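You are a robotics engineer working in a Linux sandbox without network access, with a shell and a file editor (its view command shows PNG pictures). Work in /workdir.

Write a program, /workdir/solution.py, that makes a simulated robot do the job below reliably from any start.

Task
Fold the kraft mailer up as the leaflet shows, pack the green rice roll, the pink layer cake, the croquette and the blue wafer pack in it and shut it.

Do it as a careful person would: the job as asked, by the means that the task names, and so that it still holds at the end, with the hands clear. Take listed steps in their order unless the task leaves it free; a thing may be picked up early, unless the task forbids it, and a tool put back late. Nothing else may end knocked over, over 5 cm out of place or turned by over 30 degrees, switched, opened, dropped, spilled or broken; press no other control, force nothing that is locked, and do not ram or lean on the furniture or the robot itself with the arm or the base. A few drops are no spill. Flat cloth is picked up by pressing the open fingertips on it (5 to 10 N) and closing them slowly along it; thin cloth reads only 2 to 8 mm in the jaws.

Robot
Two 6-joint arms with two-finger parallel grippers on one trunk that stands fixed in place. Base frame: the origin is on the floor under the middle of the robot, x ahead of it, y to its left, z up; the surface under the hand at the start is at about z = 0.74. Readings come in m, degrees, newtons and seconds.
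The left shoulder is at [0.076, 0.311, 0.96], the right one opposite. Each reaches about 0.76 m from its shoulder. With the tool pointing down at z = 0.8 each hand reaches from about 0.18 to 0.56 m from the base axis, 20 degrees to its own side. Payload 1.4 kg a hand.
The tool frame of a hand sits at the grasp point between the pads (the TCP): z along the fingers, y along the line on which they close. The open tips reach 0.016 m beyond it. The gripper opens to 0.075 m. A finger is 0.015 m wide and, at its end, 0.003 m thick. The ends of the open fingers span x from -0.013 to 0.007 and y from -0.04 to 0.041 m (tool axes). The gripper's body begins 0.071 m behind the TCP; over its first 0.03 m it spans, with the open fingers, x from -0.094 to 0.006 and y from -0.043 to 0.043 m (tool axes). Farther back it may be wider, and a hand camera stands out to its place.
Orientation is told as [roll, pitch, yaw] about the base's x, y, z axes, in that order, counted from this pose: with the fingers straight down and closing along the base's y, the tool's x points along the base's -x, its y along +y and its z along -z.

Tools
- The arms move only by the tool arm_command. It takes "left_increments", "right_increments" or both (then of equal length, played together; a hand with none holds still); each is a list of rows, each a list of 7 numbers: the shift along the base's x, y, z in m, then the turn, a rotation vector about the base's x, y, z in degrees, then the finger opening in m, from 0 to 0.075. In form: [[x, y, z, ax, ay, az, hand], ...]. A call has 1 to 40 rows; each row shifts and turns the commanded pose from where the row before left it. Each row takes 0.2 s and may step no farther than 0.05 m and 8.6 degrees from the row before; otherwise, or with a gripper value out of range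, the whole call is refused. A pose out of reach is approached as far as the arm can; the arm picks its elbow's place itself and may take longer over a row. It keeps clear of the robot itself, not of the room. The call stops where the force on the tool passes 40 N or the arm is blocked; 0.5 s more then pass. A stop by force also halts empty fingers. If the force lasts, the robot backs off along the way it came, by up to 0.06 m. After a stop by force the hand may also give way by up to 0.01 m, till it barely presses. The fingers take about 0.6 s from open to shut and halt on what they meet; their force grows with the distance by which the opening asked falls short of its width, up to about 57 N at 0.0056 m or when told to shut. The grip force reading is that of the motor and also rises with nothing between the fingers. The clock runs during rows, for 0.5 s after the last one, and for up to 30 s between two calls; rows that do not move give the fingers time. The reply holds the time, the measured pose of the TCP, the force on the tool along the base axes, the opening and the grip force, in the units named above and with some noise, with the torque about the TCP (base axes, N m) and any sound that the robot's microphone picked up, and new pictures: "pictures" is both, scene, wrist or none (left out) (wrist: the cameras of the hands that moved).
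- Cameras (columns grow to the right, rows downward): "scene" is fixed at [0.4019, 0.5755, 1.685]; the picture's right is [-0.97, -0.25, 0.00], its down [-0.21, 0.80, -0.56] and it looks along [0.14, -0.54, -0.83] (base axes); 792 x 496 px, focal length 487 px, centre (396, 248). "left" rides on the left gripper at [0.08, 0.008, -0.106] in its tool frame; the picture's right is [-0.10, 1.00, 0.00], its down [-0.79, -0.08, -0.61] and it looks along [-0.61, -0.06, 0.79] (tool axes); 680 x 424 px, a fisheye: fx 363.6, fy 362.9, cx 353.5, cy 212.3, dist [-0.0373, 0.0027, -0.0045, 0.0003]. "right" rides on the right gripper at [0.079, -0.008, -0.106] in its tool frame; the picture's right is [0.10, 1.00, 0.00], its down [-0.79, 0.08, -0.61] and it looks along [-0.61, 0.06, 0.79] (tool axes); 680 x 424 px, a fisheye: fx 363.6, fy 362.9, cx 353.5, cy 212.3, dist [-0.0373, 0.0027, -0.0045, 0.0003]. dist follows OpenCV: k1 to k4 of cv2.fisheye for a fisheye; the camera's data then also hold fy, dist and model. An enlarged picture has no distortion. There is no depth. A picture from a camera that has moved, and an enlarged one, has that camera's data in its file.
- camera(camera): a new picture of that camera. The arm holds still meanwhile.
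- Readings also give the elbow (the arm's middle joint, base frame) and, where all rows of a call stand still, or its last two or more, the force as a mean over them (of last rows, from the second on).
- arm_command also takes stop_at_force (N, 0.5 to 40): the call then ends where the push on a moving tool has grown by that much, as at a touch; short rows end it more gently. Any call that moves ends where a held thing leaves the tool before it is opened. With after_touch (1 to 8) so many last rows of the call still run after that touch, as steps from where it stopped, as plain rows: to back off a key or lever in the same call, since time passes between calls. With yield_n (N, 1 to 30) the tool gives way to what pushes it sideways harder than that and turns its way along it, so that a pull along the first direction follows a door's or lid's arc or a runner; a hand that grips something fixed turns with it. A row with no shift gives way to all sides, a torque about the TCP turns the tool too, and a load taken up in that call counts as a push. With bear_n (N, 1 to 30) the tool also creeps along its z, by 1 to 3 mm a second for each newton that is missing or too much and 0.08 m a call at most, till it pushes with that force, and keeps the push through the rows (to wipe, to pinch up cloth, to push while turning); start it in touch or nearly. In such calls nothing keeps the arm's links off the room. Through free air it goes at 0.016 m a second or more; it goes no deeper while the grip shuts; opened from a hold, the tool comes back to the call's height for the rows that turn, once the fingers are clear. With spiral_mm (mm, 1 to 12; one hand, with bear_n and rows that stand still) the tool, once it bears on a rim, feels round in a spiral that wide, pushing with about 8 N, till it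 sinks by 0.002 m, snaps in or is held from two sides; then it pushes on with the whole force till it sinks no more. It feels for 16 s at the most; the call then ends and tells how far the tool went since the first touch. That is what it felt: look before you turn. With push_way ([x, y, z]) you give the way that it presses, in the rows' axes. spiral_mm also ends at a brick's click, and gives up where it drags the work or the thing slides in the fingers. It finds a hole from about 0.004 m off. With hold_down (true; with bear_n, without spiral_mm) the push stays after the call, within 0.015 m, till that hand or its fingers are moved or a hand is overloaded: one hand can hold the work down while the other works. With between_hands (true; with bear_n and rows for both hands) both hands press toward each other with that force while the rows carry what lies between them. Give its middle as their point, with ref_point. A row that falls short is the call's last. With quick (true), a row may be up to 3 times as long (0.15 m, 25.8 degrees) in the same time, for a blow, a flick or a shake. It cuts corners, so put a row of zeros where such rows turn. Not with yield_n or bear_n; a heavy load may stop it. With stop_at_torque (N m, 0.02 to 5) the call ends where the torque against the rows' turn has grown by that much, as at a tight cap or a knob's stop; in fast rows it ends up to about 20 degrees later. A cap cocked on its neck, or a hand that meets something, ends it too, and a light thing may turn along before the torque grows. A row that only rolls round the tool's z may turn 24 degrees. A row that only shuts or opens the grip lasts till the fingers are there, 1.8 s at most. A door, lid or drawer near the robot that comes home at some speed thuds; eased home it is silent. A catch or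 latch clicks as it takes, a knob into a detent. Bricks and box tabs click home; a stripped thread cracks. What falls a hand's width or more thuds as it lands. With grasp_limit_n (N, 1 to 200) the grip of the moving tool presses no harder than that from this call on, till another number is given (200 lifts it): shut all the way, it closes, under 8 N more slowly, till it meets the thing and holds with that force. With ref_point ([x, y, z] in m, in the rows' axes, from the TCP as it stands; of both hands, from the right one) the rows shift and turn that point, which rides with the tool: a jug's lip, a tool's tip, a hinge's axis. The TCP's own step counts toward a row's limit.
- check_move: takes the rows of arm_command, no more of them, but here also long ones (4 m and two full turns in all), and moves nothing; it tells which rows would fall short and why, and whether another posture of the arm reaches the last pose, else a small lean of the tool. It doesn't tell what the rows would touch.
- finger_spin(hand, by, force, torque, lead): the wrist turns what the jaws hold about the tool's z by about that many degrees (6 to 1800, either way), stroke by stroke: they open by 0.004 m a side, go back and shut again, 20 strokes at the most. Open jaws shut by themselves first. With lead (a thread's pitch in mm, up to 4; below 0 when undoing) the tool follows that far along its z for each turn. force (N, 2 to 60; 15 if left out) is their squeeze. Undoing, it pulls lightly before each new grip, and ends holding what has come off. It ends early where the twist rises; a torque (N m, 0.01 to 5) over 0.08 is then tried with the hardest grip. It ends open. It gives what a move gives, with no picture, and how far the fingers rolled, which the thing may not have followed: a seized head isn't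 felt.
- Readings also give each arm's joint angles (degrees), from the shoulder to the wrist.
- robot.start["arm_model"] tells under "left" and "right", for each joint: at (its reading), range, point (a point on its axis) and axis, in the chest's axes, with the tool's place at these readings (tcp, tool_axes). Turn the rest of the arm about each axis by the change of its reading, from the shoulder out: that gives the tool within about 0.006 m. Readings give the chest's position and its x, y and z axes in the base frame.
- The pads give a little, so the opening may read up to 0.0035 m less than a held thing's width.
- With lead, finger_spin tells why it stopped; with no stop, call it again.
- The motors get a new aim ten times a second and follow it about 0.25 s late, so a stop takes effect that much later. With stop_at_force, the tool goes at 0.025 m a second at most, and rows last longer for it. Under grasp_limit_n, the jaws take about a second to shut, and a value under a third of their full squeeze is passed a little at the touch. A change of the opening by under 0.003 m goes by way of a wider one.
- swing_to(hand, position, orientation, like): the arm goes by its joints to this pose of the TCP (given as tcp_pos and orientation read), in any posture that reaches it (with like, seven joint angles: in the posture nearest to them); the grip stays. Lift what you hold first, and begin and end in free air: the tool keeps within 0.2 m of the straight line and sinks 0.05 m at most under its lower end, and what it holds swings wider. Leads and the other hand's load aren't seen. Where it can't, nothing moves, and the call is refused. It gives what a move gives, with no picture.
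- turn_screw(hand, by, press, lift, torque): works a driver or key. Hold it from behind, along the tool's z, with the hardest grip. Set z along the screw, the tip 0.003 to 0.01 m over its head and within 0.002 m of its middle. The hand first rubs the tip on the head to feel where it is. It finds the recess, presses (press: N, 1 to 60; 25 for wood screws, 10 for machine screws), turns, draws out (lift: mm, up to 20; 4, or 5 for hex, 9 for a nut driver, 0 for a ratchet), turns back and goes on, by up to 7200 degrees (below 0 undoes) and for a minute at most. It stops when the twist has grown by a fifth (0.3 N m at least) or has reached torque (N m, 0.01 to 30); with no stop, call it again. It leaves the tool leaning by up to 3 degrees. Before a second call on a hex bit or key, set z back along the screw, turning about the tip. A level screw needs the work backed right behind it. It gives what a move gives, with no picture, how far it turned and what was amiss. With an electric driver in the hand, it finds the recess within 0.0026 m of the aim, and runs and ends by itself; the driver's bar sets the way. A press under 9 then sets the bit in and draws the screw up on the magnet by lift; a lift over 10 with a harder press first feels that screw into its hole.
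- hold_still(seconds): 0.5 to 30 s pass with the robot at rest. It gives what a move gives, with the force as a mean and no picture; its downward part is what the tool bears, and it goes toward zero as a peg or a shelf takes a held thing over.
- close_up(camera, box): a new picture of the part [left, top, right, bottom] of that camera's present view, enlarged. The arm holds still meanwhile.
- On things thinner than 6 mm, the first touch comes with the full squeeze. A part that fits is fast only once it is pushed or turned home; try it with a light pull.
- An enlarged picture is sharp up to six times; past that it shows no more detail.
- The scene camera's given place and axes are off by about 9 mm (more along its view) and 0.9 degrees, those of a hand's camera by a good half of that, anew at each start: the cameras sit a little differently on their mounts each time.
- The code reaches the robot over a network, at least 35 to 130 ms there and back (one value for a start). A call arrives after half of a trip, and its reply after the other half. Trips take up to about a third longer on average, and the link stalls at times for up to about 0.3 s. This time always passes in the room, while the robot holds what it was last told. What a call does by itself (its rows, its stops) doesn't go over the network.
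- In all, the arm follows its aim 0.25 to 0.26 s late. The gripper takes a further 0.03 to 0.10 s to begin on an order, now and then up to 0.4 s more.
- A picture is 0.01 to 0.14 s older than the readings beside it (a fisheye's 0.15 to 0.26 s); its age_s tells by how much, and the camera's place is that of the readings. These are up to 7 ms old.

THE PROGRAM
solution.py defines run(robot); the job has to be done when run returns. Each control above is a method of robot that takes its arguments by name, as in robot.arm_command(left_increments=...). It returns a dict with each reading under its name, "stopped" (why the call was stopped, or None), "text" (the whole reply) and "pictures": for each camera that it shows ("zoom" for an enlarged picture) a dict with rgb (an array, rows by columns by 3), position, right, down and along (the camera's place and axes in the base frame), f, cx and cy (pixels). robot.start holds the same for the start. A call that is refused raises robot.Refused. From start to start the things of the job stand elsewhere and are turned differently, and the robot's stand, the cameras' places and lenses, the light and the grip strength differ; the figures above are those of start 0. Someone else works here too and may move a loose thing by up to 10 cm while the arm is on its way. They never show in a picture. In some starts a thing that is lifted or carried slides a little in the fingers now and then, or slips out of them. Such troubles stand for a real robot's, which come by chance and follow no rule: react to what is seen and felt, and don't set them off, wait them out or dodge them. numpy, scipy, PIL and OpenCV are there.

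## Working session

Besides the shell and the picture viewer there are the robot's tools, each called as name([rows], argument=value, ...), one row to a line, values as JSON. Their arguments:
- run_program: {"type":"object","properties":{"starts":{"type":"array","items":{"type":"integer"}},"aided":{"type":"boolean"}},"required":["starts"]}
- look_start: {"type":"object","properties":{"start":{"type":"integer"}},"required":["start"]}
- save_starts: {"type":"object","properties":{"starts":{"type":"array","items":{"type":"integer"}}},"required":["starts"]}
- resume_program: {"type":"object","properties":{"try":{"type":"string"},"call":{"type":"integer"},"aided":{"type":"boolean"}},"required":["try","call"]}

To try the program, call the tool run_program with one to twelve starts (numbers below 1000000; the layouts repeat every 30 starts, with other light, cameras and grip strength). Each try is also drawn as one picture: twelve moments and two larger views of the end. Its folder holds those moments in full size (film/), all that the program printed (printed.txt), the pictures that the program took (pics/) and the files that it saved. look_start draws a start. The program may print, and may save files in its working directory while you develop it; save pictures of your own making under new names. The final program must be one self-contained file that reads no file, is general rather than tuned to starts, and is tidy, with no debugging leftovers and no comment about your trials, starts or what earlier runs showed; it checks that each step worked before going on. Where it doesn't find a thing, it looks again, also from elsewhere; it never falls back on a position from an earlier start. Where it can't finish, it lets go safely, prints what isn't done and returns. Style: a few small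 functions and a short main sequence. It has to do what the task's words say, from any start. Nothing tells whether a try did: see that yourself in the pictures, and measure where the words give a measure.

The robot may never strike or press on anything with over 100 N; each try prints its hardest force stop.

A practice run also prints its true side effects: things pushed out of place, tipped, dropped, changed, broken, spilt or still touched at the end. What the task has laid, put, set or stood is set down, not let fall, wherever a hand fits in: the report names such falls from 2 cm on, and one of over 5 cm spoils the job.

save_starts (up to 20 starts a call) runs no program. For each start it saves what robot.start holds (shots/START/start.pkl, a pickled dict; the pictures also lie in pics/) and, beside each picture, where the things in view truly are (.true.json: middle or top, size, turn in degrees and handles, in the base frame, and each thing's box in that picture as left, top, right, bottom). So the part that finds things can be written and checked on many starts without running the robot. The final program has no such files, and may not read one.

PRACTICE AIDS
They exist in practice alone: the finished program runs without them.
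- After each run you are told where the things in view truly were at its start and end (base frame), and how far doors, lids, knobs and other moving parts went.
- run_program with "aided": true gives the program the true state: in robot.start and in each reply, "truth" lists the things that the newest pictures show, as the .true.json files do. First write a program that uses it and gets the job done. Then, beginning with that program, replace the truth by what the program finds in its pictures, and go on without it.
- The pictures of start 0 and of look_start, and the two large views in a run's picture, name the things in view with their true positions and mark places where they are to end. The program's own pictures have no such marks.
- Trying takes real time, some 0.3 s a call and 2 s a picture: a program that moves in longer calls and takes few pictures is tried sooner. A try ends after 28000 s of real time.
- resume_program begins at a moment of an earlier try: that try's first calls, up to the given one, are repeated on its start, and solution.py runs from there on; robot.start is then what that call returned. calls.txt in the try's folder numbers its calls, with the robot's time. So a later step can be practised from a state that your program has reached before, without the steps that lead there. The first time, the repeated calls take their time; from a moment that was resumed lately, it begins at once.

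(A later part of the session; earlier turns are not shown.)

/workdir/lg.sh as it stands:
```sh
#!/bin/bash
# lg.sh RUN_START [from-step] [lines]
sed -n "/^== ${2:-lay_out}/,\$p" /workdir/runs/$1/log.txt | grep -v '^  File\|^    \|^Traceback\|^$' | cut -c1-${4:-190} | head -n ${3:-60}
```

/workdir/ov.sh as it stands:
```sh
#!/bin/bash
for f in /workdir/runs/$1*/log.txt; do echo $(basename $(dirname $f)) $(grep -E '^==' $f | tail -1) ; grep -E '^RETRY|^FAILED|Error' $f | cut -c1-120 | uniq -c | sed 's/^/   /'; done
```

run_program(starts=[91,92,93,96,97,99,100,101,102,116], aided=true)

```text
start 91: the program ran to its end; ended at 535 s after 297 calls; force stops 0; side effects: none; picture: runs/109_start91/film.png
truly, at the start (base frame, m): kraft mailer middle [0.5, -0.096, 0.741], turned 49.0 degrees; green rice roll middle [0.456, 0.337, 0.754], turned 56.0 degrees; kraft mailer inside top [0.497, -0.093, 0.742], turned 49.0 degrees; pink layer cake middle [0.393, 0.386, 0.754], turned 47.0 degrees; croquette middle [0.48, -0.408, 0.754], turned -115.0 degrees; blue wafer pack middle [0.555, -0.438, 0.753], turned -106.0 degrees; kraft mailer tuck flap middle [0.304, 0.077, 0.741], turned to -0.0 degrees (shut 90.0, open 0.0); kraft mailer lid middle [0.368, 0.021, 0.741], turned to -0.0 degrees (shut 90.0, open 0.0); kraft mailer right lid wing middle [0.437, 0.102, 0.741], turned to 0.0 degrees (shut 90.0, open 0.0); kraft mailer left lid wing middle [0.296, -0.058, 0.741], turned to 0.0 degrees (shut 90.0, open 0.0); kraft mailer left back ear middle [0.359, -0.124, 0.741], turned to 0.0 degrees (shut 90.0, open 0.0); kraft mailer left inner wall middle [0.375, -0.238, 0.741], turned to 0.0 degrees (shut 90.0, open 0.0); kraft mailer left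 wall top middle [0.397, -0.213, 0.741], turned to 0.0 degrees (shut 90.0, open 0.0); kraft mailer back wall middle [0.434, -0.037, 0.741], turned to -0.0 degrees (shut 90.0, open 0.0); kraft mailer left outer wall middle [0.419, -0.188, 0.741], turned to -0.0 degrees (shut 90.0, open 0.0); kraft mailer right back ear middle [0.511, 0.049, 0.741], turned to 0.0 degrees (shut 90.0, open 0.0)
truly, at the end (base frame, m): kraft mailer middle [0.426, 0.021, 0.783], turned -93.0 degrees; green rice roll middle [0.456, 0.338, 0.754], turned 56.0 degrees; pink layer cake middle [0.393, 0.386, 0.754], turned 47.0 degrees; croquette middle [0.48, -0.408, 0.754], turned -115.0 degrees; blue wafer pack middle [0.555, -0.438, 0.753], turned -106.0 degrees; kraft mailer left inner wall middle [0.438, 0.21, 0.784], turned to 0.7 degrees (shut 90.0, open 0.0); kraft mailer left front ear middle [0.43, 0.109, 0.83], turned to 93.8 degrees (shut 90.0, open 0.0); kraft mailer left wall top middle [0.436, 0.177, 0.783], turned to 0.7 degrees (shut 90.0, open 0.0); kraft mailer right wall top middle [0.455, -0.112, 0.818], turned to 20.0 degrees (shut 90.0, open 0.0); kraft mailer left outer wall middle [0.433, 0.144, 0.783], turned to 0.4 degrees (shut 90.0, open 0.0); kraft mailer right front ear middle [0.42, -0.068, 0.83], turned to 89.6 degrees (shut 90.0, open 0.0); kraft mailer right inner wall middle [0.469, -0.087, 0.83], turned to 79.6 degrees (shut 90.0, open 0.0); kraft mailer right outer wall middle [0.437, -0.091, 0.8], turned to 51.4 degrees (shut 90.0, open 0.0); snack tray middle [0.425, 0.362, 0.745], turned 52.0 degrees; kraft mailer front wall middle [0.407, 0.022, 0.848], turned to 85.2 degrees (shut 90.0, open 0.0); kraft mailer left back ear middle [0.497, 0.106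, 0.77], turned to 92.3 degrees (shut 90.0, open 0.0)
truly, parts that move: kraft mailer tuck flap turns from 90 (shut) to 0 (open) degrees: -0 at the start, -0 to 1.6 on the way, 0.1 at the end; kraft mailer lid turns from 90 (shut) to 0 (open) degrees: -0 at the start, -2.7 to 5.4 on the way, 0.1 at the end; kraft mailer right lid wing turns from 90 (shut) to 0 (open) degrees: 0 at the start, 0 to 1.2 on the way, 0.6 at the end; kraft mailer left lid wing turns from 90 (shut) to 0 (open) degrees: 0 at the start, 0 to 0.9 on the way, 0.5 at the end; kraft mailer left back ear turns from 90 (shut) to 0 (open) degrees: 0 at the start, -8.6 to 172 on the way, 92.3 at the end; kraft mailer left inner wall turns from 90 (shut) to 0 (open) degrees: 0 at the start, -0.1 to 0.7 on the way, 0.7 at the end; kraft mailer left wall top turns from 90 (shut) to 0 (open) degrees: 0 at the start, -0.1 to 1.1 on the way, 0.7 at the end; kraft mailer back wall turns from 90 (shut) to 0 (open) degrees: -0 at the start, -0 to 142.3 on the way, 51 at the end
FAILED first_side the left hand cannot reach where it is needed

start 92: the program ran to its end; ended at 952 s after 580 calls; force stops 0; side effects: none; picture: runs/109_start92/film.png
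truly, at the start (base frame, m): kraft mailer middle [0.42, -0.076, 0.741], turned -103.0 degrees; green rice roll middle [0.359, 0.427, 0.754], turned -121.0 degrees; kraft mailer inside top [0.424, -0.077, 0.742], turned -103.0 degrees; pink layer cake middle [0.425, 0.382, 0.754], turned -130.0 degrees; croquette middle [0.57, -0.416, 0.754], turned -6.0 degrees; blue wafer pack middle [0.574, -0.336, 0.753], turned 3.0 degrees; kraft mailer right front ear middle [0.309, -0.169, 0.741], turned to -0.0 degrees (shut 90.0, open 0.0); kraft mailer right outer wall middle [0.393, -0.196, 0.741], turned to -0.0 degrees (shut 90.0, open 0.0); kraft mailer left front ear middle [0.361, 0.056, 0.741], turned to -0.0 degrees (shut 90.0, open 0.0); kraft mailer right wall top middle [0.385, -0.228, 0.741], turned to 0.0 degrees (shut 90.0, open 0.0); kraft mailer right inner wall middle [0.378, -0.26, 0.741], turned to 0.0 degrees (shut 90.0, open 0.0); kraft mailer front wall middle [0.334, -0.056, 0.741], turned to 0.0 degrees (shut 90.0, open 0.0); kraft mailer right back ear middle [0.48, -0.207, 0.741], turned to 0.0 degrees (shut 90.0, open 0.0); kraft mailer left wall top middle [0.455, 0.077, 0.741], turned to 0.0 degrees (shut 90.0, open 0.0); kraft mailer left inner wall middle [0.462, 0.109, 0.741], turned to 0.0 degrees (shut 90.0, open 0.0); kraft mailer left outer wall middle [0.448, 0.044, 0.741], turned to -0.0 degrees (shut 90.0, open 0.0)
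truly, at the end (base frame, m): kraft mailer right wall top middle [0.414, -0.079, 0.803], turned to 88.4 degrees (shut 90.0, open 0.0); kraft mailer left wall top middle [0.426, 0.1, 0.803], turned to 86.5 degrees (shut 90.0, open 0.0); kraft mailer right outer wall middle [0.414, -0.081, 0.772], turned to 89.6 degrees (shut 90.0, open 0.0); kraft mailer right inner wall middle [0.414, -0.076, 0.773], turned to 91.0 degrees (shut 90.0, open 0.0); kraft mailer right lid wing middle [0.417, -0.067, 0.778], turned to 103.2 degrees (shut 90.0, open 0.0); kraft mailer left outer wall middle [0.426, 0.103, 0.772], turned to 89.6 degrees (shut 90.0, open 0.0); kraft mailer left inner wall middle [0.425, 0.098, 0.773], turned to 92.8 degrees (shut 90.0, open 0.0); snack tray middle [0.392, 0.404, 0.745], turned -125.0 degrees; kraft mailer lid middle [0.422, 0.011, 0.801], turned to 93.3 degrees (shut 90.0, open 0.0); kraft mailer tuck flap middle [0.365, 0.014, 0.771], turned to 86.0 degrees (shut 90.0, open 0.0); kraft mailer front wall middle [0.36, 0.015, 0.772], turned to 87.0 degrees (shut 90.0, open 0.0); snack tray middle [0.572, -0.378, 0.745], turned -3.0 degrees; kraft mailer back wall middle [0.478, 0.007, 0.772], turned to 88.8 degrees (shut 90.0, open 0.0)
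truly, parts that move: kraft mailer right front ear turns from 90 (shut) to 0 (open) degrees: -0 at the start, -80.8 to 168.3 on the way, 89.5 at the end; kraft mailer right outer wall turns from 90 (shut) to 0 (open) degrees: -0 at the start, -0.2 to 90 on the way, 89.6 at the end; kraft mailer left front ear turns from 90 (shut) to 0 (open) degrees: -0 at the start, -80.8 to 171.9 on the way, 89.5 at the end; kraft mailer right wall top turns from 90 (shut) to 0 (open) degrees: 0 at the start, -0.1 to 89 on the way, 88.4 at the end; kraft mailer right inner wall turns from 90 (shut) to 0 (open) degrees: 0 at the start, -0.1 to 106.6 on the way, 91 at the end; kraft mailer front wall turns from 90 (shut) to 0 (open) degrees: 0 at the start, 0 to 164.6 on the way, 87 at the end; kraft mailer right back ear turns from 90 (shut) to 0 (open) degrees: 0 at the start, -12.5 to 172 on the way, 89.5 at the end; kraft mailer left wall top turns from 90 (shut) to 0 (open) degrees: 0 at the start, -0.2 to 95.8 on the way, 86.5 at the end
DONE

start 93: the program ran to its end; ended at 674 s after 457 calls; force stops 0; side effects: none; picture: runs/109_start93/film.png
truly, at the start (base frame, m): kraft mailer middle [0.348, 0.072, 0.741], turned -65.0 degrees; green rice roll middle [0.443, 0.464, 0.754], turned 161.0 degrees; kraft mailer inside top [0.352, 0.073, 0.742], turned -65.0 degrees; pink layer cake middle [0.412, 0.391, 0.754], turned 152.0 degrees; croquette middle [0.427, -0.301, 0.754], turned 137.0 degrees; blue wafer pack middle [0.375, -0.362, 0.753], turned 146.0 degrees; kraft mailer left back ear middle [0.379, 0.213, 0.741], turned to 0.0 degrees (shut 90.0, open 0.0); kraft mailer left outer wall middle [0.296, 0.183, 0.741], turned to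 -0.0 degrees (shut 90.0, open 0.0); kraft mailer left wall top middle [0.282, 0.214, 0.741], turned to 0.0 degrees (shut 90.0, open 0.0); kraft mailer left lid wing middle [0.465, 0.244, 0.741], turned to 0.0 degrees (shut 90.0, open 0.0); kraft mailer left inner wall middle [0.269, 0.243, 0.741], turned to 0.0 degrees (shut 90.0, open 0.0); kraft mailer back wall middle [0.429, 0.109, 0.741], turned to -0.0 degrees (shut 90.0, open 0.0); kraft mailer lid middle [0.509, 0.146, 0.741], turned to -0.0 degrees (shut 90.0, open 0.0); kraft mailer left front ear middle [0.22, 0.139, 0.741], turned to -0.0 degrees (shut 90.0, open 0.0); kraft mailer right front ear middle [0.317, -0.069, 0.741], turned to -0.0 degrees (shut 90.0, open 0.0); kraft mailer front wall middle [0.268, 0.034, 0.741], turned to 0.0 degrees (shut 90.0, open 0.0)
truly, at the end (base frame, m): kraft mailer right wall top middle [0.427, -0.095, 0.803], turned to 88.1 degrees (shut 90.0, open 0.0); kraft mailer left wall top middle [0.435, 0.085, 0.803], turned to 87.3 degrees (shut 90.0, open 0.0); snack tray middle [0.401, -0.332, 0.745], turned 140.0 degrees; kraft mailer right outer wall middle [0.427, -0.097, 0.772], turned to 89.6 degrees (shut 90.0, open 0.0); kraft mailer right inner wall middle [0.427, -0.092, 0.773], turned to 91.2 degrees (shut 90.0, open 0.0); kraft mailer left front ear middle [0.4, 0.086, 0.773], turned to 89.5 degrees (shut 90.0, open 0.0); kraft mailer left outer wall middle [0.435, 0.087, 0.772], turned to 89.6 degrees (shut 90.0, open 0.0); kraft mailer right lid wing middle [0.427, -0.083, 0.778], turned to 103.2 degrees (shut 90.0, open 0.0); kraft mailer left lid wing middle [0.435, 0.079, 0.778], turned to 89.0 degrees (shut 90.0, open 0.0); kraft mailer left inner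 wall middle [0.435, 0.082, 0.773], turned to 92.1 degrees (shut 90.0, open 0.0); snack tray middle [0.428, 0.427, 0.745], turned 157.0 degrees; kraft mailer lid middle [0.431, -0.005, 0.801], turned to 91.3 degrees (shut 90.0, open 0.0); kraft mailer tuck flap middle [0.375, -0.002, 0.771], turned to 88.1 degrees (shut 90.0, open 0.0); kraft mailer front wall middle [0.37, -0.002, 0.771], turned to 84.1 degrees (shut 90.0, open 0.0); leaflet middle [0.753, 0.07, 0.873], turned -97.0 degrees
truly, parts that move: kraft mailer left back ear turns from 90 (shut) to 0 (open) degrees: 0 at the start, -6.9 to 172 on the way, 89.7 at the end; kraft mailer left outer wall turns from 90 (shut) to 0 (open) degrees: -0 at the start, -0 to 90.3 on the way, 89.6 at the end; kraft mailer left wall top turns from 90 (shut) to 0 (open) degrees: 0 at the start, -0.1 to 90.2 on the way, 87.3 at the end; kraft mailer left lid wing turns from 90 (shut) to 0 (open) degrees: 0 at the start, 0 to 102.6 on the way, 89 at the end; kraft mailer left inner wall turns from 90 (shut) to 0 (open) degrees: 0 at the start, -0.1 to 107.7 on the way, 92.1 at the end; kraft mailer back wall turns from 90 (shut) to 0 (open) degrees: -0 at the start, -0 to 141.3 on the way, 90.8 at the end; kraft mailer lid turns from 90 (shut) to 0 (open) degrees: -0 at the start, -2.2 to 91.3 on the way, 91.3 at the end; kraft mailer left front ear turns from 90 (shut) to 0 (open) degrees: -0 at the start, -78.8 to 168.5 on the way, 89.5 at the end
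DONE

start 96: the program ran to its end; ended at 519 s after 300 calls; force stops 0; side effects: none; picture: runs/109_start96/film.png
truly, at the start (base frame, m): kraft mailer middle [0.43, 0.037, 0.741], turned -122.0 degrees; green rice roll middle [0.466, 0.374, 0.754], turned -94.0 degrees; kraft mailer inside top [0.433, 0.035, 0.742], turned -122.0 degrees; pink layer cake middle [0.545, 0.362, 0.754], turned -103.0 degrees; croquette middle [0.362, -0.321, 0.754], turned -151.0 degrees; blue wafer pack middle [0.405, -0.388, 0.753], turned -142.0 degrees; kraft mailer right inner wall middle [0.331, -0.125, 0.741], turned to 0.0 degrees (shut 90.0, open 0.0); kraft mailer right wall top middle [0.348, -0.097, 0.741], turned to 0.0 degrees (shut 90.0, open 0.0); kraft mailer right outer wall middle [0.365, -0.068, 0.741], turned to -0.0 degrees (shut 90.0, open 0.0); kraft mailer right front ear middle [0.295, -0.016, 0.741], turned to -0.0 degrees (shut 90.0, open 0.0); kraft mailer right back ear middle [0.444, -0.107, 0.741], turned to 0.0 degrees (shut 90.0, open 0.0); kraft mailer right lid wing middle [0.526, -0.148, 0.741], turned to 0.0 degrees (shut 90.0, open 0.0); kraft mailer front wall middle [0.354, 0.083, 0.741], turned to 0.0 degrees (shut 90.0, open 0.0); kraft mailer back wall middle [0.506, -0.01, 0.741], turned to -0.0 degrees (shut 90.0, open 0.0); snack tray middle [0.383, -0.355, 0.745], turned -148.0 degrees; kraft mailer lid middle [0.58, -0.056, 0.741], turned to -0.0 degrees (shut 90.0, open 0.0)
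truly, at the end (base frame, m): kraft mailer middle [0.438, -0.048, 0.741], turned -79.0 degrees; green rice roll middle [0.466, 0.374, 0.754], turned -94.0 degrees; kraft mailer inside top [0.442, -0.047, 0.742], turned -79.0 degrees; pink layer cake middle [0.545, 0.362, 0.754], turned -103.0 degrees; croquette middle [0.362, -0.321, 0.754], turned -151.0 degrees; blue wafer pack middle [0.405, -0.388, 0.753], turned -142.0 degrees; kraft mailer left inner wall middle [0.415, 0.068, 0.819], turned to 71.9 degrees (shut 90.0, open 0.0); kraft mailer left wall top middle [0.412, 0.082, 0.791], turned to -1.6 degrees (shut 90.0, open 0.0); kraft mailer left lid wing middle [0.52, 0.077, 0.852], turned to -1.3 degrees (shut 90.0, open 0.0); snack tray middle [0.383, -0.355, 0.745], turned -148.0 degrees; kraft mailer left outer wall middle [0.416, 0.061, 0.765], turned to 50.6 degrees (shut 90.0, open 0.0); kraft mailer right front ear middle [0.424, -0.147, 0.77], turned to 79.6 degrees (shut 90.0, open 0.0); kraft mailer right inner wall middle [0.474, -0.234, 0.743], turned to 1.2 degrees (shut 90.0, open 0.0); kraft mailer left front ear middle [0.39, 0.032, 0.77], turned to 92.5 degrees (shut 90.0, open 0.0); kraft mailer right wall top middle [0.468, -0.202, 0.742], turned to 1.1 degrees (shut 90.0, open 0.0); kraft mailer left back ear middle [0.466, 0.045, 0.778], turned to 97.2 degrees (shut 90.0, open 0.0)
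truly, parts that move: kraft mailer right inner wall turns from 90 (shut) to 0 (open) degrees: 0 at the start, -0.1 to 1.3 on the way, 1.2 at the end; kraft mailer right wall top turns from 90 (shut) to 0 (open) degrees: 0 at the start, -0.1 to 1.5 on the way, 1.1 at the end; kraft mailer right outer wall turns from 90 (shut) to 0 (open) degrees: -0 at the start, -0 to 10.1 on the way, 0.6 at the end; kraft mailer right front ear turns from 90 (shut) to 0 (open) degrees: -0 at the start, -80.1 to 168.5 on the way, 79.6 at the end; kraft mailer right back ear turns from 90 (shut) to 0 (open) degrees: 0 at the start, -12.3 to 172 on the way, 92.7 at the end; kraft mailer right lid wing turns from 90 (shut) to 0 (open) degrees: 0 at the start, 0 to 1.2 on the way, 0.6 at the end; kraft mailer front wall turns from 90 (shut) to 0 (open) degrees: 0 at the start, 0 to 164.4 on the way, 91.7 at the end; kraft mailer back wall turns from 90 (shut) to 0 (open) degrees: -0 at the start, -1 to 144.1 on the way, 67.7 at the end
FAILED first_side the tabs of the left wall did not click home

start 97: the program ran to its end; ended at 691 s after 471 calls; force stops 0; side effects: none; picture: runs/109_start97/film.png
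truly, at the start (base frame, m): kraft mailer middle [0.407, -0.066, 0.741], turned 32.0 degrees; green rice roll middle [0.46, 0.498, 0.754], turned 127.0 degrees; kraft mailer inside top [0.405, -0.062, 0.742], turned 32.0 degrees; pink layer cake middle [0.393, 0.454, 0.754], turned 118.0 degrees; croquette middle [0.544, -0.324, 0.754], turned 66.0 degrees; blue wafer pack middle [0.469, -0.295, 0.753], turned 75.0 degrees; kraft mailer left outer wall middle [0.303, -0.131, 0.741], turned to -0.0 degrees (shut 90.0, open 0.0); kraft mailer left wall top middle [0.275, -0.148, 0.741], turned to 0.0 degrees (shut 90.0, open 0.0); kraft mailer left back ear middle [0.264, -0.052, 0.741], turned to 0.0 degrees (shut 90.0, open 0.0); kraft mailer left inner wall middle [0.247, -0.165, 0.741], turned to 0.0 degrees (shut 90.0, open 0.0); kraft mailer right lid wing middle [0.404, 0.142, 0.741], turned to 0.0 degrees (shut 90.0, open 0.0); kraft mailer left front ear middle [0.356, -0.201, 0.741], turned to -0.0 degrees (shut 90.0, open 0.0); kraft mailer tuck flap middle [0.269, 0.157, 0.741], turned to -0.0 degrees (shut 90.0, open 0.0); kraft mailer back wall middle [0.36, 0.01, 0.741], turned to -0.0 degrees (shut 90.0, open 0.0); kraft mailer front wall middle [0.454, -0.141, 0.741], turned to 0.0 degrees (shut 90.0, open 0.0); kraft mailer lid middle [0.314, 0.085, 0.741], turned to 0.0 degrees (shut 90.0, open 0.0)
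truly, at the end (base frame, m): kraft mailer right wall top middle [0.415, -0.082, 0.803], turned to 88.3 degrees (shut 90.0, open 0.0); kraft mailer left wall top middle [0.428, 0.097, 0.803], turned to 88.4 degrees (shut 90.0, open 0.0); kraft mailer right outer wall middle [0.415, -0.085, 0.772], turned to 89.6 degrees (shut 90.0, open 0.0); kraft mailer right inner wall middle [0.415, -0.08, 0.773], turned to 91.4 degrees (shut 90.0, open 0.0); kraft mailer left outer wall middle [0.428, 0.099, 0.772], turned to 89.6 degrees (shut 90.0, open 0.0); snack tray middle [0.506, -0.299, 0.745], turned 67.0 degrees; kraft mailer right lid wing middle [0.415, -0.071, 0.778], turned to 103.2 degrees (shut 90.0, open 0.0); kraft mailer left lid wing middle [0.427, 0.091, 0.778], turned to 89.1 degrees (shut 90.0, open 0.0); kraft mailer left inner wall middle [0.428, 0.094, 0.773], turned to 90.9 degrees (shut 90.0, open 0.0); kraft mailer lid middle [0.421, 0.007, 0.801], turned to 90.9 degrees (shut 90.0, open 0.0); snack tray middle [0.427, 0.476, 0.745], turned 123.0 degrees; kraft mailer front wall middle [0.362, 0.012, 0.772], turned to 86.8 degrees (shut 90.0, open 0.0); kraft mailer tuck flap middle [0.365, 0.011, 0.771], turned to 88.7 degrees (shut 90.0, open 0.0)
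truly, parts that move: kraft mailer left outer wall turns from 90 (shut) to 0 (open) degrees: -0 at the start, -0.5 to 90 on the way, 89.6 at the end; kraft mailer left wall top turns from 90 (shut) to 0 (open) degrees: 0 at the start, -0.1 to 90.6 on the way, 88.4 at the end; kraft mailer left back ear turns from 90 (shut) to 0 (open) degrees: 0 at the start, -11.5 to 172 on the way, 89.6 at the end; kraft mailer left inner wall turns from 90 (shut) to 0 (open) degrees: 0 at the start, 0 to 107.9 on the way, 90.9 at the end; kraft mailer right lid wing turns from 90 (shut) to 0 (open) degrees: 0 at the start, -1.4 to 172.1 on the way, 103.2 at the end; kraft mailer left front ear turns from 90 (shut) to 0 (open) degrees: -0 at the start, -75.4 to 168.3 on the way, 89.5 at the end; kraft mailer tuck flap turns from 90 (shut) to 0 (open) degrees: -0 at the start, -0 to 114.8 on the way, 88.7 at the end; kraft mailer back wall turns from 90 (shut) to 0 (open) degrees: -0 at the start, -1 to 143.7 on the way, 91.2 at the end
DONE

start 99: the program ran to its end; ended at 767 s after 500 calls; force stops 1, the hardest at 40 N; side effects: none; picture: runs/109_start99/film.png
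truly, at the start (base frame, m): kraft mailer middle [0.465, 0.037, 0.741], turned -144.0 degrees; green rice roll middle [0.462, 0.4, 0.754], turned 2.0 degrees; kraft mailer inside top [0.467, 0.033, 0.742], turned -144.0 degrees; pink layer cake middle [0.465, 0.48, 0.754], turned -7.0 degrees; croquette middle [0.35, -0.298, 0.754], turned -104.0 degrees; blue wafer pack middle [0.429, -0.312, 0.753], turned -95.0 degrees; kraft mailer right inner wall middle [0.311, -0.074, 0.741], turned to 0.0 degrees (shut 90.0, open 0.0); kraft mailer right wall top middle [0.338, -0.055, 0.741], turned to 0.0 degrees (shut 90.0, open 0.0); kraft mailer right outer wall middle [0.365, -0.035, 0.741], turned to -0.0 degrees (shut 90.0, open 0.0); kraft mailer right back ear middle [0.423, -0.102, 0.741], turned to 0.0 degrees (shut 90.0, open 0.0); kraft mailer front wall middle [0.413, 0.109, 0.741], turned to 0.0 degrees (shut 90.0, open 0.0); kraft mailer right front ear middle [0.32, 0.04, 0.741], turned to -0.0 degrees (shut 90.0, open 0.0); kraft mailer left front ear middle [0.507, 0.175, 0.741], turned to -0.0 degrees (shut 90.0, open 0.0); kraft mailer right lid wing middle [0.482, -0.171, 0.741], turned to 0.0 degrees (shut 90.0, open 0.0); kraft mailer back wall middle [0.517, -0.036, 0.741], turned to -0.0 degrees (shut 90.0, open 0.0); snack tray middle [0.39, -0.305, 0.745], turned -101.0 degrees
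truly, at the end (base frame, m): kraft mailer left wall top middle [0.453, 0.125, 0.803], turned to 88.7 degrees (shut 90.0, open 0.0); kraft mailer right wall top middle [0.444, -0.055, 0.803], turned to 87.0 degrees (shut 90.0, open 0.0); snack tray middle [0.39, -0.305, 0.745], turned -101.0 degrees; kraft mailer left outer wall middle [0.453, 0.127, 0.772], turned to 89.6 degrees (shut 90.0, open 0.0); kraft mailer left inner wall middle [0.453, 0.122, 0.773], turned to 90.6 degrees (shut 90.0, open 0.0); kraft mailer right outer wall middle [0.444, -0.057, 0.772], turned to 89.6 degrees (shut 90.0, open 0.0); kraft mailer right inner wall middle [0.445, -0.052, 0.773], turned to 92.4 degrees (shut 90.0, open 0.0); kraft mailer right lid wing middle [0.445, -0.043, 0.778], turned to 103.2 degrees (shut 90.0, open 0.0); snack tray middle [0.463, 0.439, 0.745], turned -2.0 degrees; kraft mailer lid middle [0.449, 0.035, 0.801], turned to 91.2 degrees (shut 90.0, open 0.0); kraft mailer front wall middle [0.388, 0.038, 0.771], turned to 84.2 degrees (shut 90.0, open 0.0)
truly, parts that move: kraft mailer right inner wall turns from 90 (shut) to 0 (open) degrees: 0 at the start, -0.1 to 108.5 on the way, 92.4 at the end; kraft mailer right wall top turns from 90 (shut) to 0 (open) degrees: 0 at the start, 0 to 88.5 on the way, 87 at the end; kraft mailer right outer wall turns from 90 (shut) to 0 (open) degrees: -0 at the start, -0 to 90.3 on the way, 89.6 at the end; kraft mailer right back ear turns from 90 (shut) to 0 (open) degrees: 0 at the start, -12.7 to 172 on the way, 89.6 at the end; kraft mailer front wall turns from 90 (shut) to 0 (open) degrees: 0 at the start, 0 to 164.5 on the way, 84.2 at the end; kraft mailer right front ear turns from 90 (shut) to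 0 (open) degrees: -0 at the start, -80.5 to 170.3 on the way, 89.5 at the end; kraft mailer left front ear turns from 90 (shut) to 0 (open) degrees: -0 at the start, -79.2 to 168.6 on the way, 89.5 at the end; kraft mailer right lid wing turns from 90 (shut) to 0 (open) degrees: 0 at the start, 0 to 172 on the way, 103.2 at the end
DONE

start 100: the program ran to its end; ended at 672 s after 459 calls; force stops 0; side effects: none; picture: runs/109_start100/film.png
truly, at the start (base frame, m): kraft mailer middle [0.404, 0.022, 0.741], turned -132.0 degrees; green rice roll middle [0.443, 0.435, 0.754], turned -138.0 degrees; kraft mailer inside top [0.407, 0.019, 0.742], turned -132.0 degrees; pink layer cake middle [0.492, 0.372, 0.754], turned -147.0 degrees; croquette middle [0.436, -0.45, 0.754], turned -38.0 degrees; blue wafer pack middle [0.482, -0.385, 0.753], turned -29.0 degrees; kraft mailer right back ear middle [0.391, -0.122, 0.741], turned to 0.0 degrees (shut 90.0, open 0.0); kraft mailer right wall top middle [0.299, -0.094, 0.741], turned to -0.0 degrees (shut 90.0, open 0.0); kraft mailer right inner wall middle [0.277, -0.118, 0.741], turned to -0.0 degrees (shut 90.0, open 0.0); kraft mailer right outer wall middle [0.321, -0.069, 0.741], turned to -0.0 degrees (shut 90.0, open 0.0); kraft mailer right lid wing middle [0.464, -0.178, 0.741], turned to 0.0 degrees (shut 90.0, open 0.0); kraft mailer front wall middle [0.339, 0.081, 0.741], turned to 0.0 degrees (shut 90.0, open 0.0); kraft mailer left front ear middle [0.418, 0.165, 0.741], turned to -0.0 degrees (shut 90.0, open 0.0); kraft mailer back wall middle [0.47, -0.039, 0.741], turned to -0.0 degrees (shut 90.0, open 0.0); kraft mailer right front ear middle [0.262, -0.004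, 0.741], turned to -0.0 degrees (shut 90.0, open 0.0); kraft mailer lid middle [0.535, -0.098, 0.741], turned to 0.0 degrees (shut 90.0, open 0.0)
truly, at the end (base frame, m): kraft mailer right wall top middle [0.414, -0.073, 0.803], turned to 88.0 degrees (shut 90.0, open 0.0); kraft mailer left wall top middle [0.418, 0.106, 0.803], turned to 86.4 degrees (shut 90.0, open 0.0); kraft mailer right outer wall middle [0.414, -0.075, 0.772], turned to 89.6 degrees (shut 90.0, open 0.0); kraft mailer right inner wall middle [0.414, -0.07, 0.773], turned to 91.3 degrees (shut 90.0, open 0.0); kraft mailer right lid wing middle [0.414, -0.062, 0.778], turned to 103.2 degrees (shut 90.0, open 0.0); kraft mailer left front ear middle [0.383, 0.107, 0.773], turned to 89.5 degrees (shut 90.0, open 0.0); kraft mailer left outer wall middle [0.418, 0.109, 0.772], turned to 89.6 degrees (shut 90.0, open 0.0); kraft mailer left lid wing middle [0.417, 0.1, 0.778], turned to 89.1 degrees (shut 90.0, open 0.0); kraft mailer left inner wall middle [0.418, 0.103, 0.773], turned to 92.9 degrees (shut 90.0, open 0.0); snack tray middle [0.468, 0.402, 0.745], turned -142.0 degrees; snack tray middle [0.46, -0.416, 0.745], turned -35.0 degrees; kraft mailer lid middle [0.416, 0.017, 0.801], turned to 90.9 degrees (shut 90.0, open 0.0); kraft mailer tuck flap middle [0.36, 0.018, 0.771], turned to 88.6 degrees (shut 90.0, open 0.0); kraft mailer front wall middle [0.355, 0.018, 0.771], turned to 84.2 degrees (shut 90.0, open 0.0)
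truly, parts that move: kraft mailer right back ear turns from 90 (shut) to 0 (open) degrees: 0 at the start, -10.7 to 172 on the way, 89.8 at the end; kraft mailer right wall top turns from 90 (shut) to 0 (open) degrees: -0 at the start, -0.1 to 91.5 on the way, 88 at the end; kraft mailer right inner wall turns from 90 (shut) to 0 (open) degrees: -0 at the start, -0.1 to 106.5 on the way, 91.3 at the end; kraft mailer right outer wall turns from 90 (shut) to 0 (open) degrees: -0 at the start, -0 to 90.4 on the way, 89.6 at the end; kraft mailer right lid wing turns from 90 (shut) to 0 (open) degrees: 0 at the start, 0 to 172 on the way, 103.2 at the end; kraft mailer front wall turns from 90 (shut) to 0 (open) degrees: 0 at the start, 0 to 164.4 on the way, 84.2 at the end; kraft mailer left front ear turns from 90 (shut) to 0 (open) degrees: -0 at the start, -80.3 to 168.3 on the way, 89.5 at the end; kraft mailer back wall turns from 90 (shut) to 0 (open) degrees: -0 at the start, -1 to 143.3 on the way, 91.2 at the end
DONE

start 101: the program ran to its end; ended at 694 s after 459 calls; force stops 0; side effects: none; picture: runs/109_start101/film.png
truly, at the start (base frame, m): kraft mailer middle [0.358, 0.036, 0.741], turned -78.0 degrees; green rice roll middle [0.494, 0.461, 0.754], turned 170.0 degrees; kraft mailer inside top [0.362, 0.037, 0.742], turned -78.0 degrees; pink layer cake middle [0.475, 0.384, 0.754], turned 161.0 degrees; croquette middle [0.291, -0.329, 0.754], turned -32.0 degrees; blue wafer pack middle [0.33, -0.259, 0.753], turned -23.0 degrees; kraft mailer left wall top middle [0.326, 0.189, 0.741], turned to 0.0 degrees (shut 90.0, open 0.0); kraft mailer left inner wall middle [0.32, 0.221, 0.741], turned to 0.0 degrees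 (shut 90.0, open 0.0); kraft mailer left outer wall middle [0.333, 0.156, 0.741], turned to -0.0 degrees (shut 90.0, open 0.0); kraft mailer left back ear middle [0.42, 0.166, 0.741], turned to 0.0 degrees (shut 90.0, open 0.0); kraft mailer left front ear middle [0.249, 0.131, 0.741], turned to -0.0 degrees (shut 90.0, open 0.0); kraft mailer left lid wing middle [0.511, 0.176, 0.741], turned to 0.0 degrees (shut 90.0, open 0.0); kraft mailer right front ear middle [0.295, -0.095, 0.741], turned to -0.0 degrees (shut 90.0, open 0.0); kraft mailer back wall middle [0.445, 0.054, 0.741], turned to -0.0 degrees (shut 90.0, open 0.0); kraft mailer front wall middle [0.271, 0.018, 0.741], turned to 0.0 degrees (shut 90.0, open 0.0); kraft mailer right outer wall middle [0.382, -0.085, 0.741], turned to -0.0 degrees (shut 90.0, open 0.0)
truly, at the end (base frame, m): kraft mailer right wall top middle [0.426, -0.074, 0.803], turned to 88.1 degrees (shut 90.0, open 0.0); kraft mailer left wall top middle [0.426, 0.106, 0.803], turned to 87.6 degrees (shut 90.0, open 0.0); kraft mailer right outer wall middle [0.426, -0.076, 0.772], turned to 89.6 degrees (shut 90.0, open 0.0); snack tray middle [0.311, -0.293, 0.745], turned -29.0 degrees; kraft mailer right inner wall middle [0.426, -0.071, 0.773], turned to 91.2 degrees (shut 90.0, open 0.0); kraft mailer right lid wing middle [0.428, -0.062, 0.778], turned to 103.2 degrees (shut 90.0, open 0.0); kraft mailer left outer wall middle [0.426, 0.108, 0.772], turned to 89.6 degrees (shut 90.0, open 0.0); kraft mailer left lid wing middle [0.428, 0.1, 0.778], turned to 89.1 degrees (shut 90.0, open 0.0); kraft mailer left inner wall middle [0.426, 0.103, 0.773], turned to 91.7 degrees (shut 90.0, open 0.0); snack tray middle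 [0.484, 0.422, 0.745], turned 166.0 degrees; kraft mailer lid middle [0.429, 0.016, 0.801], turned to 93.2 degrees (shut 90.0, open 0.0); kraft mailer tuck flap middle [0.371, 0.016, 0.771], turned to 86.1 degrees (shut 90.0, open 0.0); kraft mailer front wall middle [0.367, 0.016, 0.772], turned to 86.9 degrees (shut 90.0, open 0.0)
truly, parts that move: kraft mailer left wall top turns from 90 (shut) to 0 (open) degrees: 0 at the start, -0.1 to 92.8 on the way, 87.6 at the end; kraft mailer left inner wall turns from 90 (shut) to 0 (open) degrees: 0 at the start, 0 to 98.5 on the way, 91.7 at the end; kraft mailer left outer wall turns from 90 (shut) to 0 (open) degrees: -0 at the start, -0 to 90.2 on the way, 89.6 at the end; kraft mailer left back ear turns from 90 (shut) to 0 (open) degrees: 0 at the start, -12.2 to 172 on the way, 89.5 at the end; kraft mailer left front ear turns from 90 (shut) to 0 (open) degrees: -0 at the start, -80.2 to 168.6 on the way, 89.5 at the end; kraft mailer left lid wing turns from 90 (shut) to 0 (open) degrees: 0 at the start, 0 to 110.3 on the way, 89.1 at the end; kraft mailer right front ear turns from 90 (shut) to 0 (open) degrees: -0 at the start, -81.6 to 168.5 on the way, 89.5 at the end; kraft mailer back wall turns from 90 (shut) to 0 (open) degrees: -0 at the start, -0 to 144 on the way, 88.8 at the end
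DONE

start 102: the program ran to its end; ended at 753 s after 485 calls; force stops 0; side effects: none; picture: runs/109_start102/film.png
truly, at the start (base frame, m): kraft mailer middle [0.442, 0.103, 0.741], turned 48.0 degrees; green rice roll middle [0.356, 0.463, 0.754], turned 2.0 degrees; kraft mailer inside top [0.439, 0.106, 0.742], turned 48.0 degrees; pink layer cake middle [0.358, 0.543, 0.754], turned -7.0 degrees; croquette middle [0.584, -0.351, 0.754], turned 115.0 degrees; blue wafer pack middle [0.513, -0.389, 0.753], turned 124.0 degrees; kraft mailer right lid wing middle [0.38, 0.302, 0.741], turned to 0.0 degrees (shut 90.0, open 0.0); kraft mailer back wall middle [0.376, 0.163, 0.741], turned to -0.0 degrees (shut 90.0, open 0.0); kraft mailer lid middle [0.31, 0.221, 0.741], turned to -0.0 degrees (shut 90.0, open 0.0); kraft mailer right back ear middle [0.454, 0.248, 0.741], turned to 0.0 degrees (shut 90.0, open 0.0); kraft mailer tuck flap middle [0.247, 0.278, 0.741], turned to -0.0 degrees (shut 90.0, open 0.0); kraft mailer right outer wall middle [0.524, 0.195, 0.741], turned to -0.0 degrees (shut 90.0, open 0.0); kraft mailer right wall top middle [0.546, 0.22, 0.741], turned to 0.0 degrees (shut 90.0, open 0.0); kraft mailer left lid wing middle [0.238, 0.143, 0.741], turned to 0.0 degrees (shut 90.0, open 0.0); kraft mailer left back ear middle [0.3, 0.076, 0.741], turned to 0.0 degrees (shut 90.0, open 0.0); kraft mailer right inner wall middle [0.568, 0.245, 0.741], turned to 0.0 degrees (shut 90.0, open 0.0)
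truly, at the end (base frame, m): kraft mailer right wall top middle [0.423, -0.081, 0.803], turned to 88.1 degrees (shut 90.0, open 0.0); kraft mailer left wall top middle [0.435, 0.098, 0.803], turned to 87.8 degrees (shut 90.0, open 0.0); kraft mailer right outer wall middle [0.422, -0.083, 0.772], turned to 89.6 degrees (shut 90.0, open 0.0); kraft mailer right inner wall middle [0.423, -0.078, 0.773], turned to 91.2 degrees (shut 90.0, open 0.0); kraft mailer left outer wall middle [0.436, 0.101, 0.772], turned to 89.6 degrees (shut 90.0, open 0.0); kraft mailer right lid wing middle [0.423, -0.069, 0.778], turned to 103.2 degrees (shut 90.0, open 0.0); kraft mailer left inner wall middle [0.435, 0.095, 0.773], turned to 91.6 degrees (shut 90.0, open 0.0); snack tray middle [0.55, -0.369, 0.745], turned 118.0 degrees; kraft mailer lid middle [0.429, 0.009, 0.801], turned to 90.9 degrees (shut 90.0, open 0.0); kraft mailer front wall middle [0.368, 0.013, 0.771], turned to 84.1 degrees (shut 90.0, open 0.0); snack tray middle [0.357, 0.503, 0.745], turned -2.0 degrees
truly, parts that move: kraft mailer right lid wing turns from 90 (shut) to 0 (open) degrees: 0 at the start, 0 to 172 on the way, 103.2 at the end; kraft mailer back wall turns from 90 (shut) to 0 (open) degrees: -0 at the start, -1 to 140.7 on the way, 91.2 at the end; kraft mailer lid turns from 90 (shut) to 0 (open) degrees: -0 at the start, -2.5 to 90.9 on the way, 90.9 at the end; kraft mailer right back ear turns from 90 (shut) to 0 (open) degrees: 0 at the start, -5.6 to 172 on the way, 89.6 at the end; kraft mailer tuck flap turns from 90 (shut) to 0 (open) degrees: -0 at the start, -0 to 113.4 on the way, 88.6 at the end; kraft mailer right outer wall turns from 90 (shut) to 0 (open) degrees: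 -0 at the start, -0 to 90.3 on the way, 89.6 at the end; kraft mailer right wall top turns from 90 (shut) to 0 (open) degrees: 0 at the start, 0 to 89.8 on the way, 88.1 at the end; kraft mailer left lid wing turns from 90 (shut) to 0 (open) degrees: 0 at the start, 0 to 105.1 on the way, 89.1 at the end
DONE

start 116: the program ran to its end; ended at 513 s after 293 calls; force stops 0; side effects: none; picture: runs/109_start116/film.png
truly, at the start (base frame, m): kraft mailer middle [0.52, -0.1, 0.741], turned 28.0 degrees; green rice roll middle [0.566, 0.286, 0.754], turned -3.0 degrees; kraft mailer inside top [0.518, -0.096, 0.742], turned 28.0 degrees; pink layer cake middle [0.576, 0.366, 0.754], turned -11.0 degrees; croquette middle [0.629, -0.435, 0.754], turned 90.0 degrees; blue wafer pack middle [0.549, -0.439, 0.753], turned 99.0 degrees; kraft mailer left inner wall middle [0.353, -0.189, 0.741], turned to 0.0 degrees (shut 90.0, open 0.0); kraft mailer left wall top middle [0.382, -0.173, 0.741], turned to 0.0 degrees (shut 90.0, open 0.0); kraft mailer left back ear middle [0.377, -0.077, 0.741], turned to 0.0 degrees (shut 90.0, open 0.0); kraft mailer left outer wall middle [0.411, -0.158, 0.741], turned to -0.0 degrees (shut 90.0, open 0.0); kraft mailer left lid wing middle [0.342, 0.007, 0.741], turned to 0.0 degrees (shut 90.0, open 0.0); kraft mailer left front ear middle [0.459, -0.231, 0.741], turned to -0.0 degrees (shut 90.0, open 0.0); snack tray middle [0.571, 0.326, 0.745], turned -7.0 degrees; kraft mailer back wall middle [0.478, -0.021, 0.741], turned to -0.0 degrees (shut 90.0, open 0.0); guava juice bottle middle [0.45, 0.79, 0.794], turned -115.0 degrees; kraft mailer lid middle [0.437, 0.056, 0.741], turned to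 0.0 degrees (shut 90.0, open 0.0)
truly, at the end (base frame, m): kraft mailer middle [0.389, 0.014, 0.741], turned -93.0 degrees; green rice roll middle [0.566, 0.286, 0.754], turned -3.0 degrees; kraft mailer inside top [0.393, 0.014, 0.742], turned -93.0 degrees; pink layer cake middle [0.576, 0.366, 0.754], turned -11.0 degrees; croquette middle [0.629, -0.435, 0.754], turned 90.0 degrees; blue wafer pack middle [0.549, -0.439, 0.753], turned 99.0 degrees; kraft mailer right inner wall middle [0.383, -0.098, 0.815], turned to 79.0 degrees (shut 90.0, open 0.0); kraft mailer right wall top middle [0.382, -0.118, 0.791], turned to 3.5 degrees (shut 90.0, open 0.0); kraft mailer right lid wing middle [0.503, -0.099, 0.844], turned to 2.2 degrees (shut 90.0, open 0.0); kraft mailer left inner wall middle [0.4, 0.203, 0.743], turned to 1.0 degrees (shut 90.0, open 0.0); kraft mailer right outer wall middle [0.383, -0.097, 0.765], turned to 51.0 degrees (shut 90.0, open 0.0); kraft mailer left wall top middle [0.398, 0.17, 0.742], turned to 1.0 degrees (shut 90.0, open 0.0); kraft mailer left lid wing middle [0.515, 0.114, 0.844], turned to 0.5 degrees (shut 90.0, open 0.0); kraft mailer left front ear middle [0.363, 0.104, 0.77], turned to 93.4 degrees (shut 90.0, open 0.0); kraft mailer right back ear middle [0.433, -0.078, 0.779], turned to 90.2 degrees (shut 90.0, open 0.0); kraft mailer right front ear middle [0.353, -0.071, 0.77], turned to 94.0 degrees (shut 90.0, open 0.0)
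truly, parts that move: kraft mailer left inner wall turns from 90 (shut) to 0 (open) degrees: 0 at the start, 0 to 1.1 on the way, 1 at the end; kraft mailer left wall top turns from 90 (shut) to 0 (open) degrees: 0 at the start, -0.1 to 1.7 on the way, 1 at the end; kraft mailer left back ear turns from 90 (shut) to 0 (open) degrees: 0 at the start, -4.9 to 172 on the way, 94.7 at the end; kraft mailer left outer wall turns from 90 (shut) to 0 (open) degrees: -0 at the start, -0 to 9.8 on the way, 0.7 at the end; kraft mailer left lid wing turns from 90 (shut) to 0 (open) degrees: 0 at the start, 0 to 0.9 on the way, 0.5 at the end; kraft mailer left front ear turns from 90 (shut) to 0 (open) degrees: -0 at the start, -79.5 to 168.2 on the way, 93.4 at the end; kraft mailer back wall turns from 90 (shut) to 0 (open) degrees: -0 at the start, -1 to 140.2 on the way, 63.3 at the end; kraft mailer lid turns from 90 (shut) to 0 (open) degrees: 0 at the start, -9.3 to 3.8 on the way, -9.3 at the end
FAILED first_side the tabs of the right wall did not click home
```

```bash
cd /workdir; ./ov.sh 109
```

```text
109_start100 == end 459
109_start101 == end 459
109_start102 == end 485
         1 RETRY raise_back the back wall did not stay up
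109_start116 == first_side 175
         3 RETRY first_side the tabs of the right wall did not click home
         1 FAILED the tabs of the right wall did not click home
109_start91 == first_side 210
         2 RETRY first_side the tabs of the right wall did not click home
         1 RETRY first_side the left hand cannot reach where it is needed
         1 FAILED the left hand cannot reach where it is needed
109_start92 == end 580
         1 RETRY lay_out the blank could not be slid into place
109_start93 == end 457
109_start96 == first_side 182
         3 RETRY first_side the tabs of the left wall did not click home
         1 FAILED the tabs of the left wall did not click home
109_start97 == end 471
109_start99 == end 500
         1 RETRY left_wing a hand was stopped on its way
```

```bash
cd /workdir; for s in 91 96 116; do echo "--- $s"; ./lg.sh 109_start$s first_side 16 220; done; for s in 93 97 100 101; do echo "--- $s"; ./lg.sh 109_start$s first_side 12 200; done
```

```text
--- 91
== first_side 210
213 l116 0.98 E(425,-3,-91) T-E(-14,4,0) beL 101/90
take left back ear L [-0.4 -1.9  2.1]
220 r169 0.99 E(424,-5,-91) T-E(-13,6,0) tilt1 back 92/93 beL 90/90
229 r101 0.99 E(421,1,-94) T-E(-13,4,-0) beL 93/90 oR 88/88 tR 87/87 iR 10/11
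239 r87 s202 0.67 E(423,4,-95) T-E(-15,4,1) iR 42/35
RETRY first_side the tabs of the right wall did not click home
249 l171 r170 s250 0.67>0.90 JUMP {'back': -27, 'outer R': 39, 'top R': 60, 'inner R': 51} E(420,8,-96) T-E(-15,4,0) feR 91/94 oR 51/91 tR 54/90 iR 42/90
252 l90 0.97 E(420,7,-96) T-E(-15,5,0) back 63/63
take left back ear L [0.2 0.9 1.2]
258 r86 0.99 E(418,4,-97) T-E(-13,9,1) back 92/93 beR 91/100
264 r93 0.95 E(423,8,-96) T-E(-12,4,-1) tilt1 beR 92/100 oR 74/88 tR 59/87 iR 53/11
277 r88 s82 0.39>0.44 JUMP {'outer R': 32} E(435,23,-95) T-E(-25,-1,2) tilt16 front 85/93 back 51/92 iR 80/31
RETRY first_side the tabs of the right wall did not click home
287 l104 r64 s20 0.03>0.59 JUMP {'x': 28, 'y': -22, 'yaw': -6, 'back': -101, 'outer L': 20, 'top L': 32, 'inner L': 41, 'outer R': -18, 'top R': -6} E(472,4,-94) T-E(-46,17,1) tilt46 front 85/93 oL 0/21 tL 1/32 iL 1/42 o
  MISS 287 left 0.019 [ 17.  47.  54.  88.  89. -48.]
--- 96
== first_side 182
185 r118 1.00 E(431,4,-87) T-E(8,-1,-1) beR 101/90
take right back ear R [ 1.2 -0.2  1.2]
192 l149 0.99 E(428,9,-87) T-E(11,-6,0) tilt1 back 92/93 beR 90/90
201 l101 0.98 E(425,3,-82) T-E(7,-5,0) tilt1 oL 90/90 tL 72/87 iL 19/11 beR 95/90
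220 l57 s97 0.45>0.66 JUMP {'y': -29, 'outer L': 58, 'top L': 65, 'inner L': 55} E(424,-27,-82) T-E(5,-4,0) tilt4 back 64/90 feL 90/94 iL 64/90 feR 81/89 beR 98/90
RETRY first_side the tabs of the left wall did not click home
230 l112 r145 s219 0.73>0.90 JUMP {'back': -25} E(423,-29,-82) T-E(6,-2,0) tilt4 beL 88/99 oL 51/86 tL 42/90 iL 64/90 feR 81/89
233 r91 0.98 E(423,-29,-82) T-E(6,-2,-0) tilt4 feR 81/88 beR 98/90
take right back ear R [ 2.5 -2.2  2.7]
239 l52 0.86 E(422,-28,-82) T-E(8,-7,1) back 92/93 beL 89/99 feR 81/88 beR 91/90 oR 4/2
245 l55 0.96 E(421,-21,-80) T-E(9,-15,1) beL 89/99 oL 72/88 tL 45/87 iL 68/11 feR 81/88 oR 0/2
255 l59 s181 0.73 E(430,-37,-81) T-E(7,-7,0) beL 97/99 feR 81/89
RETRY first_side the tabs of the left wall did not click home
265 l110 r180 s240 0.77>0.91 JUMP {'back': -19} E(430,-42,-81) T-E(6,-2,0) feL 93/94 oL 50/49 tL -2/27 iL 71/44 feR 80/89
268 r113 1.00 E(429,-43,-81) T-E(7,-1,-0) back 68/67 feR 80/89
--- 116
== first_side 175
178 l120 0.96 E(419,-25,-94) T-E(-2,-1,-0) back 44/45 beL 101/90
take left back ear L [1.2 0.7 2.4]
185 r106 1.00 E(415,-30,-94) T-E(-0,5,-0) tilt2 back 92/93 beL 89/90
194 r126 0.99 E(411,-22,-98) T-E(-3,-0,-0) beL 93/90 oR 90/90 tR 71/87 iR 24/11
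213 r102 s115 0.57>0.58 JUMP {'x': -5, 'yaw': 6, 'outer R': 40, 'top R': 66, 'inner R': 56} E(391,-11,-89) T-E(-1,5,0) back 57/90 feR 90/95
RETRY first_side the tabs of the right wall did not click home
223 l169 r147 s198 0.67>0.88 JUMP {'back': -32, 'outer R': 18, 'top R': 15} E(391,-7,-89) T-E(-1,1,0) oR 51/87 tR 40/90 iR 63/90
226 l116 0.95 E(390,-7,-89) T-E(-0,1,0)
take left back ear L [ 2.8 -0.6  1. ]
232 r88 0.99 E(390,-9,-90) T-E(-0,4,-0) tilt1 back 92/91 beR 89/100
238 r48 0.97 E(388,-6,-91) T-E(-1,2,-0) beR 89/100 oR 75/87 tR 42/87 iR 72/11
248 r98 s112 0.65 E(393,1,-90) T-E(-1,4,-0) lid -8/-0 beR 90/100
RETRY first_side the tabs of the right wall did not click home
258 l168 r165 s218 0.66>0.89 JUMP {'back': -39} E(393,4,-90) T-E(-1,1,-0) feL 94/86 oR 51/51 tR 16/29 iR 82/40
261 l108 0.92 E(393,4,-90) T-E(-1,1,-0) back 63/60 feL 94/86
--- 93
== first_side 165
168 l118 0.99 E(431,51,-90) T-E(5,-8,-1) back 47/48 beL 101/90 feR 94/87
take left back ear L [ 2.1 -1.2  0.8]
175 r163 0.98 E(430,50,-90) T-E(6,-7,-2) tilt1 back 92/92 beL 90/90
184 r87 0.99 E(426,56,-94) T-E(6,-9,-2) beL 94/90 feR 94/87 oR 89/89 tR 85/87 iR 10/11
  ! 188  heard: click, click
== second_side 191
193 l144 0.99 E(424,61,-95) T-E(6,-10,-1) feR 90/87 beR 90/101 tR 89/90 iR 92/90
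202 l128 0.98 E(423,58,-95) T-E(7,-7,-0) oL 90/90 tL 90/87 iL 11/11 beR 90/101
  ! 209  heard: click, click
== centre_box 212
219 l140 r188 s156 0.80 E(445,0,-89) T-E(3,-9,-2) iL 92/90
--- 97
== first_side 165
168 l111 0.99 E(424,43,-88) T-E(-14,1,1) back 52/52 beL 101/90 beR 101/90
take left back ear L [2.1 1.  1.1]
175 r130 0.99 E(421,39,-88) T-E(-11,6,1) back 92/93 beL 89/90 beR 101/91
184 r79 0.97 E(417,45,-91) T-E(-12,3,0) beL 93/90 feR 95/87 beR 101/90 oR 89/89 tR 87/87 iR 10/11
  ! 195  heard: click, click
== second_side 197
199 l130 0.99 E(412,50,-91) T-E(-12,1,0) tilt1 feR 90/87 beR 90/90 iR 92/90
208 l87 1.00 E(413,46,-92) T-E(-14,3,1) oL 88/89 tL 91/87 iL 11/11
  ! 212  heard: click, click
== centre_box 215
222 l201 r178 s181 0.77 E(439,-2,-89) T-E(-10,2,0) iL 91/90
--- 100
== first_side 174
177 r96 0.99 E(429,-10,-88) T-E(-5,12,1) feL 94/86 beR 101/89
take right back ear R [2.  0.5 2.7]
184 l114 1.00 E(425,-5,-88) T-E(-1,7,2) tilt2 back 92/93 feL 94/86 beR 89/90
193 l89 1.00 E(425,-9,-85) T-E(-5,8,2) oL 89/88 tL 77/87 iL 16/11 beR 92/90
  ! 204  heard: click, click
== second_side 206
208 r124 0.99 E(421,-14,-85) T-E(-4,9,1) feL 90/87 beL 90/101 tL 88/90 iL 93/90
217 r93 1.00 E(420,-12,-85) T-E(-3,10,1) beL 90/101 oR 89/90 tR 92/87 iR 11/11
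  ! 221  heard: click, click
== centre_box 224
231 l115 r139 s209 0.79 E(443,5,-89) T-E(-4,8,0) tR 88/90 iR 92/90
--- 101
== first_side 175
178 l113 0.95 E(419,68,-85) T-E(3,6,1) back 38/38 beL 101/90
take left back ear L [ 1.4 -1.2  2.8]
185 r172 0.99 E(417,65,-86) T-E(4,8,1) tilt1 back 92/94 beL 90/91
194 r105 0.99 E(411,69,-89) T-E(4,7,1) tilt1 beL 94/91 oR 90/90 tR 90/87 iR 9/11
  ! 198  heard: click, click
== second_side 201
203 l106 0.95 E(410,72,-89) T-E(3,7,1) feR 90/90 beR 90/101 iR 92/90
212 l108 0.96 E(407,70,-90) T-E(5,7,2) feL 94/86 oL 89/89 tL 93/87 iL 10/11 beR 90/101
  ! 213 stopped in row 6 (left hand): the held thing left the tool; the commanded pose is now the  
  ! 217  heard: click, click
== centre_box 220
```

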